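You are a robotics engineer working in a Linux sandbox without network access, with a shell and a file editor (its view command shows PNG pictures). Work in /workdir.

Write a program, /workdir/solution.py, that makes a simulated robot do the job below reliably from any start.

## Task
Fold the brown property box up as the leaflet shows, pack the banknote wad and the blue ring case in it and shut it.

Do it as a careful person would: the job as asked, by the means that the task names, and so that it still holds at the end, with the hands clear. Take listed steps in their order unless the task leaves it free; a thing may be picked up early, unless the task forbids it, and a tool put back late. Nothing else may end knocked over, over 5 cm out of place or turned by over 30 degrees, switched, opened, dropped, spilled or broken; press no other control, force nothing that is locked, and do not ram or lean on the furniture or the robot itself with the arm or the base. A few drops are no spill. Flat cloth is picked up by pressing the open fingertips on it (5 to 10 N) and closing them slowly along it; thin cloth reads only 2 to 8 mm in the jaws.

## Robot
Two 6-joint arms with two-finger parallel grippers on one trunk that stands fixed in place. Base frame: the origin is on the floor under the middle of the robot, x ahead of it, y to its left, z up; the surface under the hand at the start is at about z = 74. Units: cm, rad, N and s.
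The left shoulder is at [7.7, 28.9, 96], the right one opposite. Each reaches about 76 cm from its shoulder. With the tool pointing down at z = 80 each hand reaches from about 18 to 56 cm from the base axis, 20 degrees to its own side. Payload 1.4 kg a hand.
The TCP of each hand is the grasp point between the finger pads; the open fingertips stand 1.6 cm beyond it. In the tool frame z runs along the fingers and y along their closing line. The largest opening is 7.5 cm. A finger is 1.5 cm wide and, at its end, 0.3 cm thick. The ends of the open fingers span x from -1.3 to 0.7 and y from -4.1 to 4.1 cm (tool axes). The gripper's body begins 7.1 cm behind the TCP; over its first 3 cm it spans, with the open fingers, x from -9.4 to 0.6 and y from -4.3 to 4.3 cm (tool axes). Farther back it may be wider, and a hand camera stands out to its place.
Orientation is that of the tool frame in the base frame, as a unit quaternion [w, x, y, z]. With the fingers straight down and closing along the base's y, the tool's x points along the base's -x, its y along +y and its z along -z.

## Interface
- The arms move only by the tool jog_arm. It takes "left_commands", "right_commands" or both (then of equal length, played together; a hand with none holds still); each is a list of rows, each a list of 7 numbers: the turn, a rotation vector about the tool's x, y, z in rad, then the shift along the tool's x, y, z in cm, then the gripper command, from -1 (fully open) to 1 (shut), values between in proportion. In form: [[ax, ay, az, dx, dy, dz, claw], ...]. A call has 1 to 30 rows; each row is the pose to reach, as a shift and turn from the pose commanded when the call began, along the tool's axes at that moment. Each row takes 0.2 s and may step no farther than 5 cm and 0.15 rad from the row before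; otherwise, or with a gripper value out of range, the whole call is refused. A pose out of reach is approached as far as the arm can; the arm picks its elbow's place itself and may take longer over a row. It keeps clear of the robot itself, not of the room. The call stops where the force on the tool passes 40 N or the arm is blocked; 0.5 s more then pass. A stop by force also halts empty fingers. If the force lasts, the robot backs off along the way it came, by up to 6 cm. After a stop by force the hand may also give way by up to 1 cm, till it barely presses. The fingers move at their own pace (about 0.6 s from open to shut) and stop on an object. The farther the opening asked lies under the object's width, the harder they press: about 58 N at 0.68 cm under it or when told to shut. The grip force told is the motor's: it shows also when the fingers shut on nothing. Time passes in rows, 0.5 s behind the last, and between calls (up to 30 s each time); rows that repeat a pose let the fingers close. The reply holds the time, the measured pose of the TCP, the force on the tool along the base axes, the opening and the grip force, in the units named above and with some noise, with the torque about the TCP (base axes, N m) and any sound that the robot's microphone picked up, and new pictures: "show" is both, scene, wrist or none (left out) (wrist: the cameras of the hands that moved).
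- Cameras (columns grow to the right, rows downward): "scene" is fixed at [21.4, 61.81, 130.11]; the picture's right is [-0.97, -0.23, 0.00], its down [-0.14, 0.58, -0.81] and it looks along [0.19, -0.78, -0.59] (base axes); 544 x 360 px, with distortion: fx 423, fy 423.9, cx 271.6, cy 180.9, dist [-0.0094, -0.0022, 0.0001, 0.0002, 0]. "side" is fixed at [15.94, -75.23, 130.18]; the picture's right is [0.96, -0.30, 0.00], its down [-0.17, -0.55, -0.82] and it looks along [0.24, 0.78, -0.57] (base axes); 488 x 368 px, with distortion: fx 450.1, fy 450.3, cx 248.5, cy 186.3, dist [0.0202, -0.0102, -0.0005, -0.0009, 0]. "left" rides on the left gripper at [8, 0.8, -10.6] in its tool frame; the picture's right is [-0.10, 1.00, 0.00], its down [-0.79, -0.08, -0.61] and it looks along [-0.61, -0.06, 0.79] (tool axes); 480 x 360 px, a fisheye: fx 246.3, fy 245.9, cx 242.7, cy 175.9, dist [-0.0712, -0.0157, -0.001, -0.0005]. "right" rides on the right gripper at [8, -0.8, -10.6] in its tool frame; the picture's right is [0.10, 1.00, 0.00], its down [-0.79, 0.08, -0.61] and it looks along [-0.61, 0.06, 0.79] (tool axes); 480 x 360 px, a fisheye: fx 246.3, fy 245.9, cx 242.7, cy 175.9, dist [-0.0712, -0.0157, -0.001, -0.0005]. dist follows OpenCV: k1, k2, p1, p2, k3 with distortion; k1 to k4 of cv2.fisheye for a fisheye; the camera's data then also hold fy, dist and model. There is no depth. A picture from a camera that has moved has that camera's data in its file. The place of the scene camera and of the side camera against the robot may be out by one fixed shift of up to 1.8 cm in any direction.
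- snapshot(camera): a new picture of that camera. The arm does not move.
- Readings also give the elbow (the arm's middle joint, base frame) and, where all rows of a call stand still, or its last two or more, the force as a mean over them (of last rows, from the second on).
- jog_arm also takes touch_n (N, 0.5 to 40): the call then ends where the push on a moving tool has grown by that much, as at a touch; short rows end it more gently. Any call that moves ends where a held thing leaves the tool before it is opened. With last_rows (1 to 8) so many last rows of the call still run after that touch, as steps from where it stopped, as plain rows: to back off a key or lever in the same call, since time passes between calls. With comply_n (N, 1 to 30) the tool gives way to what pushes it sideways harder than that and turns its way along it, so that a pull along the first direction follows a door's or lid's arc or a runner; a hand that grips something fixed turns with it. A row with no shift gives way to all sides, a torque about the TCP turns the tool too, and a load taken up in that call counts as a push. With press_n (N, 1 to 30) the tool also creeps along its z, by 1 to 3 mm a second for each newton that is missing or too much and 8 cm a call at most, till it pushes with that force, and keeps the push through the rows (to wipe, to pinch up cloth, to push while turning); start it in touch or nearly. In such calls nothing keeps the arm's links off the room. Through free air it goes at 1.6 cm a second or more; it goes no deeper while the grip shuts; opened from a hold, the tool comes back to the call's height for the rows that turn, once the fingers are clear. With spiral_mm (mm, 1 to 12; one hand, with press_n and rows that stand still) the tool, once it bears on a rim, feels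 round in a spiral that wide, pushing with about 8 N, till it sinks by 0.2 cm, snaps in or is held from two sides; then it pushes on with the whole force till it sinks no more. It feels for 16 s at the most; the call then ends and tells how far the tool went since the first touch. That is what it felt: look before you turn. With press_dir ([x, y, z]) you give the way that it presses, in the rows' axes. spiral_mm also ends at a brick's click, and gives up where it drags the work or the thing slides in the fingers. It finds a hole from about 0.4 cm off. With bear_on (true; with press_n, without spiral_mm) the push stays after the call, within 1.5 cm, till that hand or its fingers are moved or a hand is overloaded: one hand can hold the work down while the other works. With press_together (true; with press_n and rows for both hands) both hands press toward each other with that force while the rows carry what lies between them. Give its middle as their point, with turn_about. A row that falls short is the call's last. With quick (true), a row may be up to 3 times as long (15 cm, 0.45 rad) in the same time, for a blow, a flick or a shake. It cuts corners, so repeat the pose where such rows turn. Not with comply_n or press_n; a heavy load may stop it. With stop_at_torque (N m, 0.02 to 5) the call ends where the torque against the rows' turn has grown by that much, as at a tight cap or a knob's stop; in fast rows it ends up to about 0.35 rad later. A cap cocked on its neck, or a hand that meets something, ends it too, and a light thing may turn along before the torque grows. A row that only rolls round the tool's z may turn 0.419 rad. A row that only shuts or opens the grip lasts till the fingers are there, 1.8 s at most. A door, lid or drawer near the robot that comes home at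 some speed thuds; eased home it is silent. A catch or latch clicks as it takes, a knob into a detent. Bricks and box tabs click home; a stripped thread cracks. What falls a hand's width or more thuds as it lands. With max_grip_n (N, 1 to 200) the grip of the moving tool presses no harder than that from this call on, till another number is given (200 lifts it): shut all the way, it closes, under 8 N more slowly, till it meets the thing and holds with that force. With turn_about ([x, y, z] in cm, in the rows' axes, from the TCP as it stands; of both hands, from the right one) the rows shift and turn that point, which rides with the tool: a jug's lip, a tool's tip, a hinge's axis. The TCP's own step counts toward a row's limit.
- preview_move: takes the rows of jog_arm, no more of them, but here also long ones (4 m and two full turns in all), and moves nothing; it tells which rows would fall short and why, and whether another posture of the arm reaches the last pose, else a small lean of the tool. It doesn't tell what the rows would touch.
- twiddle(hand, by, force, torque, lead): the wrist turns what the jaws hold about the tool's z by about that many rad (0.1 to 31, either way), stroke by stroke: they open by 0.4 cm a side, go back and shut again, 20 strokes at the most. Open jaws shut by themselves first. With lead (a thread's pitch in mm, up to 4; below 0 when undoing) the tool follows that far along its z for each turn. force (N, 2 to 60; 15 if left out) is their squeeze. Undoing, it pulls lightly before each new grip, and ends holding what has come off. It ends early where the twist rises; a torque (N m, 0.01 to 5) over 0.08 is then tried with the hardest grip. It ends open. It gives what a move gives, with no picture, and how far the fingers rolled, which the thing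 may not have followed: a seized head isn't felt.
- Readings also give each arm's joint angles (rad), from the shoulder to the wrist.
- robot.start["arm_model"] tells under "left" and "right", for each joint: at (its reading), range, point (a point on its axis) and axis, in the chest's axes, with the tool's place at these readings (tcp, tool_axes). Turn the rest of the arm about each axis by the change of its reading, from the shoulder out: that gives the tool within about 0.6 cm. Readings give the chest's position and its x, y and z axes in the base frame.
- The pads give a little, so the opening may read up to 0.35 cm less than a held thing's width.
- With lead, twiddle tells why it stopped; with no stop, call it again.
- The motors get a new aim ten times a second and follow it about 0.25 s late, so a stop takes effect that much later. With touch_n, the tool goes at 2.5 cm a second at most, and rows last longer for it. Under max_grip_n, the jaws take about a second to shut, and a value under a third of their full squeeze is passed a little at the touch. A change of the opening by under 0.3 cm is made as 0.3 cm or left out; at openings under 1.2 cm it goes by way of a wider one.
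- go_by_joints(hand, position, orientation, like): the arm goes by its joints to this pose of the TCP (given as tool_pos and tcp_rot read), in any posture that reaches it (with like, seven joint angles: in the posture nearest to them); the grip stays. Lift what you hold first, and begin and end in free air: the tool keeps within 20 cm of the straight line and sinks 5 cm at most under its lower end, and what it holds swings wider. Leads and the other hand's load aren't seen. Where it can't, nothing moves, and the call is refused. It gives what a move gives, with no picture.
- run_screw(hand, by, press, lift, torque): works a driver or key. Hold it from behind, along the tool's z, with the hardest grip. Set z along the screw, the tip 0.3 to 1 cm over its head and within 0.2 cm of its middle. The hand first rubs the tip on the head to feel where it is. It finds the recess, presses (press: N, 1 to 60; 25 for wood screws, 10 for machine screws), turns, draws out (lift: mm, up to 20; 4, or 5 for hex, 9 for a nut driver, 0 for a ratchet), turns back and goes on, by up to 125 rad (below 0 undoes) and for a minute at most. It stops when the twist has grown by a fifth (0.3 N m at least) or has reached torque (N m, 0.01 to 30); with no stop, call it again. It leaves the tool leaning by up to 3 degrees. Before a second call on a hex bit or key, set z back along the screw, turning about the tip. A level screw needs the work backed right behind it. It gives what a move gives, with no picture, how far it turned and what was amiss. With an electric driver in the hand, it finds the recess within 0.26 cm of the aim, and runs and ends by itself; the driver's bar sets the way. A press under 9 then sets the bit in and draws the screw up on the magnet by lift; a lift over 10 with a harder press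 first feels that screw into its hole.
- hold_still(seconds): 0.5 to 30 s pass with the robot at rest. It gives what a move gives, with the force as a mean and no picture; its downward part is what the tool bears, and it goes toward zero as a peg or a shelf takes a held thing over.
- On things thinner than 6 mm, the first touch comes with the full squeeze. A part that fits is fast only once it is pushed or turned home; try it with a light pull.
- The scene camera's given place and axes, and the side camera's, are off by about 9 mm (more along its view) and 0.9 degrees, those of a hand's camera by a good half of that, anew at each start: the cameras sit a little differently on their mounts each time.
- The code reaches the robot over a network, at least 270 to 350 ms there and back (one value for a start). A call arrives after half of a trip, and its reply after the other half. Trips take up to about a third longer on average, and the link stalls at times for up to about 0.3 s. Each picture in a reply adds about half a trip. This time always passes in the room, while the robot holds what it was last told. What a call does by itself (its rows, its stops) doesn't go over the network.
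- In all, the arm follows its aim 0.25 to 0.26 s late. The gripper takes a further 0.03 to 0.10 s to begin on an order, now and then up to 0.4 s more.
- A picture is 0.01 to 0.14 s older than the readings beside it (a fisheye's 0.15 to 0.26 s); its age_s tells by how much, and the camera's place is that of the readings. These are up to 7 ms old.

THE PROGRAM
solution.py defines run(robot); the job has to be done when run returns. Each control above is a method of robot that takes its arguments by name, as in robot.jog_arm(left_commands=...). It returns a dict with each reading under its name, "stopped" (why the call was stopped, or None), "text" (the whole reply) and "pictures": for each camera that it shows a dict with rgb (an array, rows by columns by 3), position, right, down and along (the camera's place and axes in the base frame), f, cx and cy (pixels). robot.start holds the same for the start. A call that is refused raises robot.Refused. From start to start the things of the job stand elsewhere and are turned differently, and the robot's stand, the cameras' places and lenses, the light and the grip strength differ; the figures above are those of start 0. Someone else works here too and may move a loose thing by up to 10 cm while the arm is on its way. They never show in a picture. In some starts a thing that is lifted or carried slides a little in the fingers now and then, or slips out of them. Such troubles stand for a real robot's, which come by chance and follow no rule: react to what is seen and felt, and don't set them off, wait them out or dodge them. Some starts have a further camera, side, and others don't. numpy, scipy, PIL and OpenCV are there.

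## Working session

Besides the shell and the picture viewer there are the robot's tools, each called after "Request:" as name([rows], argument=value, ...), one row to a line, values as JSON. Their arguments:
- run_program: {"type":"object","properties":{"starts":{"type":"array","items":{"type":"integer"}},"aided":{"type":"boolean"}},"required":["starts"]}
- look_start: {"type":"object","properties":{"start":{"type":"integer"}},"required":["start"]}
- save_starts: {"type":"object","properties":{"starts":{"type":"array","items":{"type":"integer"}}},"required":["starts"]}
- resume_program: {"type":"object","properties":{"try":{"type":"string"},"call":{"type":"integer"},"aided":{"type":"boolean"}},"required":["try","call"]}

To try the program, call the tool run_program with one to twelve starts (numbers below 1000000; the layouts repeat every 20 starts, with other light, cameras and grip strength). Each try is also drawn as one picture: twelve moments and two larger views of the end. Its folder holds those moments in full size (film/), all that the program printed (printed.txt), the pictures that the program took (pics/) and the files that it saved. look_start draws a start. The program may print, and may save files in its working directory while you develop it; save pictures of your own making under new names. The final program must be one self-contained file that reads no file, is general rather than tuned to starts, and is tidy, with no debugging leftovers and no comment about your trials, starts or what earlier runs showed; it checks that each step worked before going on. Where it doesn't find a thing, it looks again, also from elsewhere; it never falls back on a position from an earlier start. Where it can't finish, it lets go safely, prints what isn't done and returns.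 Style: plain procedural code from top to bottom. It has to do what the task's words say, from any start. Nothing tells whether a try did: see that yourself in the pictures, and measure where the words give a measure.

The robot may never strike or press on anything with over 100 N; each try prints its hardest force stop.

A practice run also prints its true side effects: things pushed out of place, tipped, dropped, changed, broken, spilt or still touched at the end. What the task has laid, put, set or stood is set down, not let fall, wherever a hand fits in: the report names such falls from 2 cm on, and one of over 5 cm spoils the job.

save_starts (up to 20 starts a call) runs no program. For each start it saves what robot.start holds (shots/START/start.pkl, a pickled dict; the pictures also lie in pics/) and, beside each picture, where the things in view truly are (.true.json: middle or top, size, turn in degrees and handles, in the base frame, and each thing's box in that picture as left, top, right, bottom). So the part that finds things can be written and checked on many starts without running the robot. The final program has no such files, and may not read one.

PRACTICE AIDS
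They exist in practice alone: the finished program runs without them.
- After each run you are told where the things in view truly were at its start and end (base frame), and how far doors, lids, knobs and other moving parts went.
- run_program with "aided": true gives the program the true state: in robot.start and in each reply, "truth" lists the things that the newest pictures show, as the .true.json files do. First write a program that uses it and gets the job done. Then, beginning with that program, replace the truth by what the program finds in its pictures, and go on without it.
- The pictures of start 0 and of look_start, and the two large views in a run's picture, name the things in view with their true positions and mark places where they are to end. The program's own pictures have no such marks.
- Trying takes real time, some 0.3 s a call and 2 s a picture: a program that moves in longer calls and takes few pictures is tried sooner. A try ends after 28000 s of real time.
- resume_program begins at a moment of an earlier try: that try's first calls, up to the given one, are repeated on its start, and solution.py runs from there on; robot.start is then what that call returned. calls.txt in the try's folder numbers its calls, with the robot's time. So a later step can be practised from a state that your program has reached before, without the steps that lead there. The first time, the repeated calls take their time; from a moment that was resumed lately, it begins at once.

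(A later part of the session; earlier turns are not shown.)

Request:
run_program(starts=[515,535,505,503,502,510,511,507], aided=true)

```text
start 515: the program ran to its end; ended at 746 s after 306 calls; force stops 0; side effects: none; picture: runs/083_start515/film.png
truly, at the start (base frame, cm): brown property box middle [31.6, -12.9, 74.1], turned -61.0 degrees; banknote wad middle [37.9, 12.3, 74.9], turned 8.0 degrees; brown property box inside top [31.9, -12.7, 74.2], turned -61.0 degrees; blue ring case middle [36.9, -39.9, 75.2], turned 98.0 degrees; brown property box left wall top middle [25.0, -0.8, 74.1], turned to -0.0 degrees (shut 90.0, open 0.0); brown property box left inner wall middle [23.7, 1.6, 74.1], turned to -0.0 degrees (shut 90.0, open 0.0); brown property box left outer wall middle [26.3, -3.2, 74.1], turned to -0.0 degrees (shut 90.0, open 0.0); brown property box left back ear middle [32.9, -0.3, 74.1], turned to 0.0 degrees (shut 90.0, open 0.0); brown property box left lid wing middle [39.9, 2.5, 74.1], turned to 0.0 degrees (shut 90.0, open 0.0); brown property box left front ear middle [20.3, -7.2, 74.1], turned to -0.0 degrees (shut 90.0, open 0.0); brown property box back wall middle [38.1, -9.4, 74.1], turned to -0.0 degrees (shut 90.0, open 0.0); brown property box right front ear middle [30.3, -25.5, 74.1], turned to -0.0 degrees (shut 90.0, open 0.0); brown property box lid middle [44.4, -5.9, 74.1], turned to -0.0 degrees (shut 90.0, open 0.0); brown property box front wall middle [25.2, -16.4, 74.1], turned to 0.0 degrees (shut 90.0, open 0.0); brown property box right outer wall middle [36.9, -22.7, 74.1], turned to -0.0 degrees (shut 90.0, open 0.0); brown property box right wall top middle [38.2, -25.1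, 74.1], turned to -0.0 degrees (shut 90.0, open 0.0)
truly, at the end (base frame, cm): brown property box middle [26.4, 6.2, 74.1], turned -90.0 degrees; banknote wad middle [44.8, 39.5, 74.9], turned 91.0 degrees; brown property box inside top [26.8, 6.2, 74.2], turned -90.0 degrees; blue ring case middle [36.9, -39.9, 75.2], turned 98.0 degrees; brown property box left lid wing middle [33.4, 15.7, 83.8], turned to -2.1 degrees (shut 90.0, open 0.0); brown property box left inner wall middle [26.5, 22.7, 74.1], turned to -0.1 degrees (shut 90.0, open 0.0); brown property box left wall top middle [26.5, 20.0, 74.1], turned to 0.1 degrees (shut 90.0, open 0.0); brown property box left back ear middle [30.6, 16.2, 76.6], turned to 35.3 degrees (shut 90.0, open 0.0); brown property box left outer wall middle [26.5, 17.3, 74.1], turned to 0.2 degrees (shut 90.0, open 0.0); brown property box left front ear middle [20.0, 16.7, 75.7], turned to 0.3 degrees (shut 90.0, open 0.0); brown property box tuck flap middle [34.6, 6.1, 90.4], turned to -0.6 degrees (shut 90.0, open 0.0); brown property box lid middle [33.2, 6.2, 83.6], turned to 0.8 degrees (shut 90.0, open 0.0); brown property box right inner wall middle [26.3, -10.3, 74.2], turned to 0.3 degrees (shut 90.0, open 0.0); brown property box right lid wing middle [33.2, -3.4, 83.8], turned to 0.1 degrees (shut 90.0, open 0.0); brown property box right wall top middle [26.3, -7.6, 74.2], turned to -0.3 degrees (shut 90.0, open 0.0); brown property box back wall middle [31.8, 6.2, 76.6], turned to 78.2 degrees (shut 90.0, open 0.0)
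truly, parts that move: brown property box left wall top turns from 90 (shut) to 0 (open) degrees: -0 at the start, -0 to 0.2 on the way, 0.1 at the end; brown property box left inner wall turns from 90 (shut) to 0 (open) degrees: -0 at the start, -0.1 to -0 on the way, -0.1 at the end; brown property box left outer wall turns from 90 (shut) to 0 (open) degrees: -0 at the start, -0 to 1.1 on the way, 0.2 at the end; brown property box left back ear turns from 90 (shut) to 0 (open) degrees: 0 at the start, -23.1 to 59.2 on the way, 35.3 at the end; brown property box left lid wing turns from 90 (shut) to 0 (open) degrees: 0 at the start, -26 to 37.6 on the way, -2.1 at the end; brown property box left front ear turns from 90 (shut) to 0 (open) degrees: -0 at the start, -0 to 0.3 on the way, 0.3 at the end; brown property box back wall turns from 90 (shut) to 0 (open) degrees: -0 at the start, -0 to 151.3 on the way, 78.2 at the end; brown property box right front ear turns from 90 (shut) to 0 (open) degrees: -0 at the start, -0 to 1.4 on the way, 1.3 at the end

start 535: the program ran to its end; ended at 1188 s after 538 calls; force stops 0; side effects: none; picture: runs/083_start535/film.png
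truly, at the start (base frame, cm): brown property box middle [31.6, -12.9, 74.1], turned -61.0 degrees; banknote wad middle [37.9, 12.3, 74.9], turned 8.0 degrees; brown property box inside top [32.0, -12.7, 74.2], turned -61.0 degrees; blue ring case middle [37.0, -39.9, 75.2], turned 98.0 degrees; brown property box left wall top middle [25.0, -0.8, 74.1], turned to -0.0 degrees (shut 90.0, open 0.0); brown property box left outer wall middle [26.3, -3.2, 74.1], turned to -0.0 degrees (shut 90.0, open 0.0); brown property box left inner wall middle [23.7, 1.6, 74.1], turned to -0.0 degrees (shut 90.0, open 0.0); brown property box left back ear middle [32.9, -0.3, 74.1], turned to 0.0 degrees (shut 90.0, open 0.0); brown property box left front ear middle [20.3, -7.2, 74.1], turned to -0.0 degrees (shut 90.0, open 0.0); brown property box left lid wing middle [39.9, 2.6, 74.1], turned to 0.0 degrees (shut 90.0, open 0.0); brown property box back wall middle [38.1, -9.4, 74.1], turned to -0.0 degrees (shut 90.0, open 0.0); brown property box front wall middle [25.2, -16.4, 74.1], turned to 0.0 degrees (shut 90.0, open 0.0); brown property box lid middle [44.4, -5.9, 74.1], turned to -0.0 degrees (shut 90.0, open 0.0); brown property box right front ear middle [30.3, -25.5, 74.1], turned to -0.0 degrees (shut 90.0, open 0.0); brown property box right wall top middle [38.2, -25.0, 74.1], turned to -0.0 degrees (shut 90.0, open 0.0); brown property box tuck flap middle [50.5, -2.6, 74.1], turned to -0.0 degrees (shut 90.0, open 0.0)
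truly, at the end (base frame, cm): brown property box middle [41.8, 4.5, 74.1], turned -76.0 degrees; brown property box left wall top middle [39.8, 12.7, 79.1], turned to 93.3 degrees (shut 90.0, open 0.0); brown property box left outer wall middle [39.8, 12.9, 76.6], turned to 89.5 degrees (shut 90.0, open 0.0); brown property box left lid wing middle [40.0, 11.7, 77.1], turned to 103.3 degrees (shut 90.0, open 0.0); brown property box lid middle [41.8, 4.5, 78.9], turned to 91.3 degrees (shut 90.0, open 0.0); brown property box front wall middle [37.1, 3.4, 76.6], turned to 89.3 degrees (shut 90.0, open 0.0); brown property box tuck flap middle [37.3, 3.4, 76.5], turned to 88.1 degrees (shut 90.0, open 0.0); brown property box right wall top middle [43.8, -3.6, 79.1], turned to 86.2 degrees (shut 90.0, open 0.0); brown property box back wall middle [46.5, 5.7, 76.6], turned to 91.2 degrees (shut 90.0, open 0.0); brown property box right outer wall middle [43.8, -3.8, 76.6], turned to 89.5 degrees (shut 90.0, open 0.0); brown property box right inner wall middle [43.7, -3.3, 76.7], turned to 93.0 degrees (shut 90.0, open 0.0); property box leaflet middle [66.3, -16.0, 87.3], turned -81.0 degrees
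truly, parts that move: brown property box left wall top turns from 90 (shut) to 0 (open) degrees: -0 at the start, -0 to 103.2 on the way, 93.3 at the end; brown property box left outer wall turns from 90 (shut) to 0 (open) degrees: -0 at the start, -0 to 90.6 on the way, 89.5 at the end; brown property box left inner wall turns from 90 (shut) to 0 (open) degrees: -0 at the start, -0 to 109 on the way, 85.8 at the end; brown property box left back ear turns from 90 (shut) to 0 (open) degrees: 0 at the start, -23.1 to 172 on the way, 89.4 at the end; brown property box left front ear turns from 90 (shut) to 0 (open) degrees: -0 at the start, -0 to 168.5 on the way, 89.4 at the end; brown property box left lid wing turns from 90 (shut) to 0 (open) degrees: 0 at the start, -26.7 to 172 on the way, 103.3 at the end; brown property box back wall turns from 90 (shut) to 0 (open) degrees: -0 at the start, -0 to 151.3 on the way, 91.2 at the end; brown property box front wall turns from 90 (shut) to 0 (open) degrees: 0 at the start, 0 to 89.5 on the way, 89.3 at the end

start 505: the program ran to its end; ended at 132 s after 69 calls; force stops 0; side effects: none; picture: runs/083_start505/film.png
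truly, at the start (base frame, cm): brown property box middle [26.4, 2.1, 74.1], turned -51.0 degrees; banknote wad middle [33.9, 26.9, 74.9], turned 117.0 degrees; brown property box inside top [26.7, 2.3, 74.2], turned -51.0 degrees; blue ring case middle [41.0, -33.2, 75.2], turned 86.0 degrees; brown property box left lid wing middle [31.8, 18.8, 74.1], turned to 0.0 degrees (shut 90.0, open 0.0); brown property box lid middle [37.8, 11.3, 74.1], turned to -0.0 degrees (shut 90.0, open 0.0); brown property box tuck flap middle [43.1, 15.6, 74.1], turned to -0.0 degrees (shut 90.0, open 0.0); brown property box left back ear middle [25.4, 14.7, 74.1], turned to 0.0 degrees (shut 90.0, open 0.0); brown property box back wall middle [32.1, 6.7, 74.1], turned to -0.0 degrees (shut 90.0, open 0.0); brown property box right lid wing middle [43.9, 3.9, 74.1], turned to 0.0 degrees (shut 90.0, open 0.0); brown property box left outer wall middle [19.4, 10.7, 74.1], turned to -0.0 degrees (shut 90.0, open 0.0); brown property box left wall top middle [17.7, 12.8, 74.1], turned to -0.0 degrees (shut 90.0, open 0.0); brown property box left inner wall middle [16.0, 14.9, 74.1], turned to 0.0 degrees (shut 90.0, open 0.0); brown property box right back ear middle [38.6, -1.5, 74.1], turned to 0.0 degrees (shut 90.0, open 0.0); brown property box left front ear middle [14.3, 5.6, 74.1], turned to -0.0 degrees (shut 90.0, open 0.0); brown property box right outer wall middle [33.4, -6.5, 74.1], turned to -0.0 degrees (shut 90.0, open 0.0)
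truly, at the end (base frame, cm): brown property box middle [26.4, 2.1, 74.1], turned -51.0 degrees; banknote wad middle [29.5, 34.4, 74.9], turned 120.0 degrees; brown property box inside top [26.7, 2.3, 74.2], turned -51.0 degrees; blue ring case middle [41.0, -33.2, 75.2], turned 86.0 degrees; brown property box left lid wing middle [31.8, 18.8, 74.1], turned to 0.0 degrees (shut 90.0, open 0.0); brown property box left back ear middle [25.4, 14.7, 74.1], turned to 0.0 degrees (shut 90.0, open 0.0); brown property box tuck flap middle [43.1, 15.6, 74.1], turned to -0.0 degrees (shut 90.0, open 0.0); brown property box right front ear middle [27.4, -10.5, 74.1], turned to -0.0 degrees (shut 90.0, open 0.0); brown property box left inner wall middle [16.0, 14.9, 74.1], turned to 0.0 degrees (shut 90.0, open 0.0); brown property box lid middle [37.8, 11.3, 74.1], turned to -0.0 degrees (shut 90.0, open 0.0); brown property box right inner wall middle [36.8, -10.7, 74.1], turned to -0.0 degrees (shut 90.0, open 0.0); brown property box left wall top middle [17.7, 12.8, 74.1], turned to -0.0 degrees (shut 90.0, open 0.0); brown property box left outer wall middle [19.4, 10.7, 74.1], turned to -0.0 degrees (shut 90.0, open 0.0); brown property box right wall top middle [35.2, -8.6, 74.1], turned to -0.0 degrees (shut 90.0, open 0.0); brown property box back wall middle [32.1, 6.7, 74.1], turned to -0.0 degrees (shut 90.0, open 0.0); brown property box right outer wall middle [33.4, -6.5, 74.1], turned to -0.0 degrees (shut 90.0, open 0.0)
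truly, parts that move: brown property box left lid wing turns from 90 (shut) to 0 (open) degrees: 0 at the start, 0 to 0 on the way, 0 at the end; brown property box lid turns from 90 (shut) to 0 (open) degrees: -0 at the start, -0 to -0 on the way, -0 at the end; brown property box tuck flap turns from 90 (shut) to 0 (open) degrees: -0 at the start, -0 to -0 on the way, -0 at the end; brown property box left back ear turns from 90 (shut) to 0 (open) degrees: 0 at the start, 0 to 0 on the way, 0 at the end; brown property box back wall turns from 90 (shut) to 0 (open) degrees: -0 at the start, -0 to -0 on the way, -0 at the end; brown property box right lid wing turns from 90 (shut) to 0 (open) degrees: 0 at the start, 0 to 0 on the way, 0 at the end; brown property box left outer wall turns from 90 (shut) to 0 (open) degrees: -0 at the start, -0 to -0 on the way, -0 at the end; brown property box left wall top turns from 90 (shut) to 0 (open) degrees: -0 at the start, -0 to -0 on the way, -0 at the end

start 503: the program ran to its end; ended at 1096 s after 497 calls; force stops 0; side effects: none; picture: runs/083_start503/film.png
truly, at the start (base frame, cm): brown property box middle [27.3, -19.1, 74.1], turned -101.0 degrees; banknote wad middle [36.7, 18.0, 74.9], turned 76.0 degrees; brown property box inside top [27.7, -19.1, 74.2], turned -101.0 degrees; blue ring case middle [39.6, -41.8, 75.2], turned 79.0 degrees; brown property box left inner wall middle [30.6, -2.9, 74.1], turned to -0.0 degrees (shut 90.0, open 0.0); brown property box right wall top middle [24.6, -32.6, 74.1], turned to -0.0 degrees (shut 90.0, open 0.0); brown property box right back ear middle [32.3, -30.7, 74.1], turned to 0.0 degrees (shut 90.0, open 0.0); brown property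 box right outer wall middle [25.2, -29.9, 74.1], turned to -0.0 degrees (shut 90.0, open 0.0); brown property box left wall top middle [30.1, -5.5, 74.1], turned to -0.0 degrees (shut 90.0, open 0.0); brown property box right inner wall middle [24.1, -35.2, 74.1], turned to -0.0 degrees (shut 90.0, open 0.0); brown property box left outer wall middle [29.5, -8.2, 74.1], turned to -0.0 degrees (shut 90.0, open 0.0); brown property box left front ear middle [22.3, -7.4, 74.1], turned to -0.0 degrees (shut 90.0, open 0.0); brown property box right front ear middle [18.2, -27.9, 74.1], turned to -0.0 degrees (shut 90.0, open 0.0); brown property box right lid wing middle [39.9, -31.4, 74.1], turned to 0.0 degrees (shut 90.0, open 0.0); brown property box left back ear middle [36.4, -10.3, 74.1], turned to 0.0 degrees (shut 90.0, open 0.0); brown property box back wall middle [34.6, -20.5, 74.1], turned to -0.0 degrees (shut 90.0, open 0.0)
truly, at the end (base frame, cm): brown property box left wall top middle [39.8, 12.5, 79.1], turned to 90.4 degrees (shut 90.0, open 0.0); brown property box left outer wall middle [39.8, 12.7, 76.6], turned to 89.5 degrees (shut 90.0, open 0.0); brown property box left lid wing middle [40.0, 11.5, 77.1], turned to 103.3 degrees (shut 90.0, open 0.0); brown property box lid middle [41.8, 4.4, 78.9], turned to 91.5 degrees (shut 90.0, open 0.0); brown property box front wall middle [37.0, 3.2, 76.6], turned to 89.4 degrees (shut 90.0, open 0.0); brown property box tuck flap middle [37.2, 3.3, 76.5], turned to 88.0 degrees (shut 90.0, open 0.0); brown property box right wall top middle [43.7, -3.8, 79.1], turned to 87.9 degrees (shut 90.0, open 0.0); brown property box right outer wall middle [43.8, -4.0, 76.6], turned to 89.5 degrees (shut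 90.0, open 0.0); brown property box right inner wall middle [43.7, -3.5, 76.7], turned to 91.2 degrees (shut 90.0, open 0.0); property box leaflet middle [65.5, -8.6, 87.3], turned -98.0 degrees
truly, parts that move: brown property box left inner wall turns from 90 (shut) to 0 (open) degrees: -0 at the start, -0 to 108.2 on the way, 88.8 at the end; brown property box right wall top turns from 90 (shut) to 0 (open) degrees: -0 at the start, -0.3 to 90.3 on the way, 87.9 at the end; brown property box right back ear turns from 90 (shut) to 0 (open) degrees: 0 at the start, -22.8 to 166.5 on the way, 89.4 at the end; brown property box right outer wall turns from 90 (shut) to 0 (open) degrees: -0 at the start, -1.2 to 90.6 on the way, 89.5 at the end; brown property box left wall top turns from 90 (shut) to 0 (open) degrees: -0 at the start, -0 to 103.2 on the way, 90.4 at the end; brown property box right inner wall turns from 90 (shut) to 0 (open) degrees: -0 at the start, -0 to 117.1 on the way, 91.2 at the end; brown property box left outer wall turns from 90 (shut) to 0 (open) degrees: -0 at the start, -0 to 90.6 on the way, 89.5 at the end; brown property box left front ear turns from 90 (shut) to 0 (open) degrees: -0 at the start, -0 to 171.9 on the way, 89.4 at the end

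start 502: the program ran to its end; ended at 1023 s after 469 calls; force stops 1, the hardest at 40 N; side effects: none; picture: runs/083_start502/film.png
truly, at the start (base frame, cm): brown property box middle [42.1, -11.2, 74.1], turned -115.0 degrees; banknote wad middle [58.1, 13.2, 74.9], turned 170.0 degrees; brown property box inside top [42.5, -11.4, 74.2], turned -115.0 degrees; blue ring case middle [55.9, -44.2, 75.2], turned 71.0 degrees; brown property box right inner wall middle [35.2, -26.2, 74.1], turned to -0.0 degrees (shut 90.0, open 0.0); brown property box right wall top middle [36.3, -23.8, 74.1], turned to -0.0 degrees (shut 90.0, open 0.0); brown property box right outer wall middle [37.5, -21.3, 74.1], turned to -0.0 degrees (shut 90.0, open 0.0); brown property box right front ear middle [31.2, -17.7, 74.1], turned to -0.0 degrees (shut 90.0, open 0.0)
truly, at the end (base frame, cm): brown property box left wall top middle [38.6, 12.4, 79.1], turned to 91.4 degrees (shut 90.0, open 0.0); brown property box left outer wall middle [38.6, 12.6, 76.6], turned to 89.5 degrees (shut 90.0, open 0.0); brown property box left inner wall middle [38.7, 12.1, 76.7], turned to 87.7 degrees (shut 90.0, open 0.0); brown property box left lid wing middle [38.8, 11.3, 77.1], turned to 103.3 degrees (shut 90.0, open 0.0); brown property box lid middle [40.6, 4.2, 78.9], turned to 91.2 degrees (shut 90.0, open 0.0); brown property box front wall middle [35.8, 3.1, 76.6], turned to 89.2 degrees (shut 90.0, open 0.0); brown property box tuck flap middle [36.0, 3.1, 76.5], turned to 88.3 degrees (shut 90.0, open 0.0); brown property box right wall top middle [42.5, -3.9, 79.1], turned to 93.9 degrees (shut 90.0, open 0.0); brown property box right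 outer wall middle [42.5, -4.2, 76.6], turned to 89.5 degrees (shut 90.0, open 0.0); brown property box back wall middle [45.2, 5.3, 76.6], turned to 91.3 degrees (shut 90.0, open 0.0); brown property box right inner wall middle [42.4, -3.7, 76.6], turned to 85.2 degrees (shut 90.0, open 0.0)
truly, parts that move: brown property box right inner wall turns from 90 (shut) to 0 (open) degrees: -0 at the start, -0 to 110.3 on the way, 85.2 at the end; brown property box right wall top turns from 90 (shut) to 0 (open) degrees: -0 at the start, -0.4 to 95.6 on the way, 93.9 at the end; brown property box right outer wall turns from 90 (shut) to 0 (open) degrees: -0 at the start, -0.3 to 90.6 on the way, 89.5 at the end; brown property box right front ear turns from 90 (shut) to 0 (open) degrees: -0 at the start, -0 to 169 on the way, 89.4 at the end; brown property box front wall turns from 90 (shut) to 0 (open) degrees: 0 at the start, 0 to 89.5 on the way, 89.2 at the end; brown property box right back ear turns from 90 (shut) to 0 (open) degrees: 0 at the start, -22.4 to 166 on the way, 89.4 at the end; brown property box back wall turns from 90 (shut) to 0 (open) degrees: -0 at the start, -0 to 151.3 on the way, 91.3 at the end; brown property box left front ear turns from 90 (shut) to 0 (open) degrees: -0 at the start, -0 to 171.9 on the way, 89.4 at the end

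start 510: the program ran to its end; ended at 1157 s after 528 calls; force stops 2, the hardest at 40 N; side effects: none; picture: runs/083_start510/film.png
truly, at the start (base frame, cm): brown property box middle [40.6, -7.8, 74.1], turned -108.0 degrees; banknote wad middle [50.8, 20.9, 74.9], turned 100.0 degrees; brown property box inside top [41.0, -7.9, 74.2], turned -108.0 degrees; blue ring case middle [49.7, -38.1, 75.2], turned 87.0 degrees; brown property box left front ear middle [37.0, 4.3, 74.1], turned to -0.0 degrees (shut 90.0, open 0.0); brown property box front wall middle [33.7, -5.5, 74.1], turned to 0.0 degrees (shut 90.0, open 0.0); brown property box left outer wall middle [44.1, 2.7, 74.1], turned to -0.0 degrees (shut 90.0, open 0.0); brown property box left wall top middle [44.9, 5.3, 74.1], turned to -0.0 degrees (shut 90.0, open 0.0); brown property box left inner wall middle [45.8, 7.9, 74.1], turned to -0.0 degrees (shut 90.0, open 0.0); brown property box right front ear middle [30.5, -15.4, 74.1], turned to -0.0 degrees (shut 90.0, open 0.0); brown property box left back ear middle [50.7, -0.2, 74.1], turned to 0.0 degrees (shut 90.0, open 0.0); brown property box back wall middle [47.6, -10.1, 74.1], turned to -0.0 degrees (shut 90.0, open 0.0); brown property box right outer wall middle [37.1, -18.3, 74.1], turned to -0.0 degrees (shut 90.0, open 0.0); brown property box right wall top middle [36.3, -20.9, 74.1], turned to -0.0 degrees (shut 90.0, open 0.0); brown property box right inner wall middle [35.4, -23.5, 74.1], turned to -0.0 degrees (shut 90.0, open 0.0); brown property box right back ear middle [44.1, -19.9, 74.1], turned to 0.0 degrees (shut 90.0, open 0.0)
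truly, at the end (base frame, cm): brown property box middle [41.8, 4.3, 74.1], turned -76.0 degrees; brown property box left wall top middle [39.9, 12.4, 79.1], turned to 93.5 degrees (shut 90.0, open 0.0); brown property box left outer wall middle [39.8, 12.6, 76.6], turned to 89.5 degrees (shut 90.0, open 0.0); brown property box left inner wall middle [39.9, 12.1, 76.6], turned to 85.7 degrees (shut 90.0, open 0.0); brown property box left lid wing middle [40.1, 11.4, 77.1], turned to 103.3 degrees (shut 90.0, open 0.0); brown property box lid middle [41.8, 4.3, 78.9], turned to 91.1 degrees (shut 90.0, open 0.0); brown property box front wall middle [37.1, 3.1, 76.6], turned to 89.1 degrees (shut 90.0, open 0.0); brown property box tuck flap middle [37.3, 3.1, 76.5], turned to 88.4 degrees (shut 90.0, open 0.0); brown property box right wall top middle [43.8, -3.9, 79.1], turned to 90.7 degrees (shut 90.0, open 0.0); brown property box right outer wall middle [43.9, -4.1, 76.6], turned to 89.5 degrees (shut 90.0, open 0.0); brown property box back wall middle [46.5, 5.4, 76.6], turned to 91.4 degrees (shut 90.0, open 0.0); brown property box right inner wall middle [43.8, -3.6, 76.7], turned to 88.5 degrees (shut 90.0, open 0.0)
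truly, parts that move: brown property box left front ear turns from 90 (shut) to 0 (open) degrees: -0 at the start, -0 to 167.8 on the way, 89.4 at the end; brown property box front wall turns from 90 (shut) to 0 (open) degrees: 0 at the start, 0 to 89.5 on the way, 89.1 at the end; brown property box left outer wall turns from 90 (shut) to 0 (open) degrees: -0 at the start, -0 to 90.6 on the way, 89.5 at the end; brown property box left wall top turns from 90 (shut) to 0 (open) degrees: -0 at the start, -0 to 103.4 on the way, 93.5 at the end; brown property box left inner wall turns from 90 (shut) to 0 (open) degrees: -0 at the start, -0 to 110.5 on the way, 85.7 at the end; brown property box right front ear turns from 90 (shut) to 0 (open) degrees: -0 at the start, -0 to 168.9 on the way, 89.4 at the end; brown property box left back ear turns from 90 (shut) to 0 (open) degrees: 0 at the start, -20.5 to 171.8 on the way, 89.9 at the end; brown property box back wall turns from 90 (shut) to 0 (open) degrees: -0 at the start, -0 to 150.5 on the way, 91.4 at the end

start 511: the program ran to its end; ended at 1130 s after 511 calls; force stops 0; side effects: none; picture: runs/083_start511/film.png
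truly, at the start (base frame, cm): brown property box middle [37.8, -10.2, 74.1], turned -91.0 degrees; banknote wad middle [52.8, 23.2, 74.9], turned -58.0 degrees; brown property box inside top [38.2, -10.2, 74.2], turned -91.0 degrees; blue ring case middle [45.7, -34.1, 75.2], turned 108.0 degrees; brown property box left front ear middle [30.9, 0.4, 74.1], turned to -0.0 degrees (shut 90.0, open 0.0); brown property box left inner wall middle [38.2, 6.3, 74.1], turned to -0.0 degrees (shut 90.0, open 0.0); brown property box left wall top middle [38.1, 3.6, 74.1], turned to -0.0 degrees (shut 90.0, open 0.0); brown property box left outer wall middle [38.1, 0.9, 74.1], turned to -0.0 degrees (shut 90.0, open 0.0); brown property box front wall middle [30.5, -10.0, 74.1], turned to 0.0 degrees (shut 90.0, open 0.0); brown property box left back ear middle [45.2, 0.0, 74.1], turned to 0.0 degrees (shut 90.0, open 0.0); brown property box back wall middle [45.2, -10.4, 74.1], turned to -0.0 degrees (shut 90.0, open 0.0); brown property box left lid wing middle [52.8, -1.0, 74.1], turned to 0.0 degrees (shut 90.0, open 0.0); brown property box right inner wall middle [37.4, -26.7, 74.1], turned to -0.0 degrees (shut 90.0, open 0.0); brown property box right front ear middle [30.4, -20.5, 74.1], turned to -0.0 degrees (shut 90.0, open 0.0); brown property box right wall top middle [37.5, -24.0, 74.1], turned to -0.0 degrees (shut 90.0, open 0.0); brown property box right outer wall middle [37.6, -21.3, 74.1], turned to -0.0 degrees (shut 90.0, open 0.0)
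truly, at the end (base frame, cm): brown property box middle [42.3, 4.0, 74.1], turned -77.0 degrees; brown property box left wall top middle [40.4, 12.2, 79.1], turned to 93.3 degrees (shut 90.0, open 0.0); brown property box left outer wall middle [40.4, 12.4, 76.6], turned to 89.5 degrees (shut 90.0, open 0.0); brown property box left inner wall middle [40.5, 11.9, 76.6], turned to 85.8 degrees (shut 90.0, open 0.0); brown property box left lid wing middle [40.6, 11.2, 77.1], turned to 103.3 degrees (shut 90.0, open 0.0); brown property box lid middle [42.3, 4.0, 78.9], turned to 91.2 degrees (shut 90.0, open 0.0); brown property box front wall middle [37.5, 2.9, 76.6], turned to 89.2 degrees (shut 90.0, open 0.0); brown property box tuck flap middle [37.7, 3.0, 76.5], turned to 88.3 degrees (shut 90.0, open 0.0); brown property box right wall top middle [44.2, -4.1, 79.1], turned to 90.1 degrees (shut 90.0, open 0.0); brown property box back wall middle [47.0, 5.1, 76.6], turned to 91.3 degrees (shut 90.0, open 0.0); brown property box right outer wall middle [44.2, -4.3, 76.6], turned to 89.5 degrees (shut 90.0, open 0.0); brown property box right inner wall middle [44.1, -3.8, 76.7], turned to 89.1 degrees (shut 90.0, open 0.0)
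truly, parts that move: brown property box left front ear turns from 90 (shut) to 0 (open) degrees: -0 at the start, -0 to 170.5 on the way, 89.4 at the end; brown property box left inner wall turns from 90 (shut) to 0 (open) degrees: -0 at the start, -0 to 108.5 on the way, 85.8 at the end; brown property box left wall top turns from 90 (shut) to 0 (open) degrees: -0 at the start, -0 to 103.2 on the way, 93.3 at the end; brown property box left outer wall turns from 90 (shut) to 0 (open) degrees: -0 at the start, -0 to 90.6 on the way, 89.5 at the end; brown property box front wall turns from 90 (shut) to 0 (open) degrees: 0 at the start, 0 to 89.5 on the way, 89.2 at the end; brown property box left back ear turns from 90 (shut) to 0 (open) degrees: 0 at the start, -22.2 to 172 on the way, 89.5 at the end; brown property box back wall turns from 90 (shut) to 0 (open) degrees: -0 at the start, -0 to 151.4 on the way, 91.3 at the end; brown property box left lid wing turns from 90 (shut) to 0 (open) degrees: 0 at the start, -26.6 to 172 on the way, 103.3 at the end

start 507: the program ran to its end; ended at 1267 s after 478 calls; force stops 0; side effects: none; picture: runs/083_start507/film.png
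truly, at the start (base frame, cm): brown property box middle [49.2, 9.6, 74.1], turned -112.0 degrees; banknote wad middle [53.9, 34.6, 74.9], turned 147.0 degrees; brown property box inside top [49.6, 9.4, 74.2], turned -112.0 degrees; blue ring case middle [56.7, -23.6, 75.2], turned 117.0 degrees; brown property box left front ear middle [46.6, 22.0, 74.1], turned to -0.0 degrees (shut 90.0, open 0.0)
truly, at the end (base frame, cm): brown property box middle [47.2, -26.8, 74.1], turned -100.0 degrees; banknote wad middle [46.9, -32.3, 75.1], turned 80.0 degrees; brown property box inside top [47.5, -26.9, 74.2], turned -100.0 degrees; blue ring case middle [47.4, -40.1, 75.2], turned 88.0 degrees; brown property box front wall middle [42.4, -26.0, 76.6], turned to 89.4 degrees (shut 90.0, open 0.0); brown property box right wall top middle [45.7, -35.1, 79.1], turned to 96.9 degrees (shut 90.0, open 0.0); brown property box right inner wall middle [45.7, -34.8, 76.6], turned to 83.6 degrees (shut 90.0, open 0.0); brown property box right outer wall middle [45.7, -35.3, 76.6], turned to 89.5 degrees (shut 90.0, open 0.0); brown property box right lid wing middle [50.4, -37.1, 84.0], turned to 0.9 degrees (shut 90.0, open 0.0); brown property box tuck flap middle [52.2, -27.7, 90.8], turned to 0.7 degrees (shut 90.0, open 0.0); brown property box lid middle [52.1, -27.7, 83.8], turned to -0.2 degrees (shut 90.0, open 0.0); brown property box left front ear middle [45.8, -18.1, 76.5], turned to 89.4 degrees (shut 90.0, open 0.0); brown property box left wall top middle [48.6, -18.6, 79.1], turned to 89.3 degrees (shut 90.0, open 0.0); brown property box left inner wall middle [48.6, -18.8, 76.7], turned to 89.9 degrees (shut 90.0, open 0.0); brown property box back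 wall middle [52.0, -27.7, 76.6], turned to 89.1 degrees (shut 90.0, open 0.0); brown property box left outer wall middle [48.6, -18.3, 76.6], turned to 89.4 degrees (shut 90.0, open 0.0)
truly, parts that move: brown property box left front ear turns from 90 (shut) to 0 (open) degrees: -0 at the start, -0 to 166 on the way, 89.4 at the end; brown property box front wall turns from 90 (shut) to 0 (open) degrees: 0 at the start, 0 to 89.4 on the way, 89.4 at the end; brown property box right inner wall turns from 90 (shut) to 0 (open) degrees: -0 at the start, -0 to 108.6 on the way, 83.6 at the end; brown property box right front ear turns from 90 (shut) to 0 (open) degrees: -0 at the start, -0 to 170.6 on the way, 89.4 at the end; brown property box right wall top turns from 90 (shut) to 0 (open) degrees: -0 at the start, -0.3 to 97 on the way, 96.9 at the end; brown property box left outer wall turns from 90 (shut) to 0 (open) degrees: -0 at the start, -0 to 90.6 on the way, 89.4 at the end; brown property box left wall top turns from 90 (shut) to 0 (open) degrees: -0 at the start, -0 to 103.1 on the way, 89.3 at the end; brown property box right outer wall turns from 90 (shut) to 0 (open) degrees: -0 at the start, -0.3 to 90.6 on the way, 89.5 at the end
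```

```bash
cd /workdir && ls && wc -l src/*.py && ls runs | tail -30
```

```text
L
_e.py
_t.py
brief.sh
build.py
cache
cam.py
dev.py
dry.py
dry_stubs.py
ed.py
final.py
last.sh
m.png
mkfind.py
mkfit.py
mkitem.py
moment.py
mont.py
old
pics
runs
shots
solution.py
src
start0
sum.sh
t.py
t2.py
tblank.py
tfind.py
tfit.py
tr.py
v
  197 src/a_arm.py
  283 src/b_move.py
  339 src/c_see.py
  217 src/c_track.py
  120 src/c_u_items.py
  792 src/d_steps.py
   96 src/e_main.py
  167 src/z_dbg.py
 2211 total
080_start1005
080_start1006
080_start1007
080_start1008
080_start1012
080_start1014
080_start1015
080_start1017
080_start1018
081_start1006
081_start1015
081_start400
081_start403
081_start405
081_start409
081_start412
081_start413
081_start415
081_start416
081_start419
081_start435
082_start1015
083_start502
083_start503
083_start505
083_start507
083_start510
083_start511
083_start515
083_start535
```

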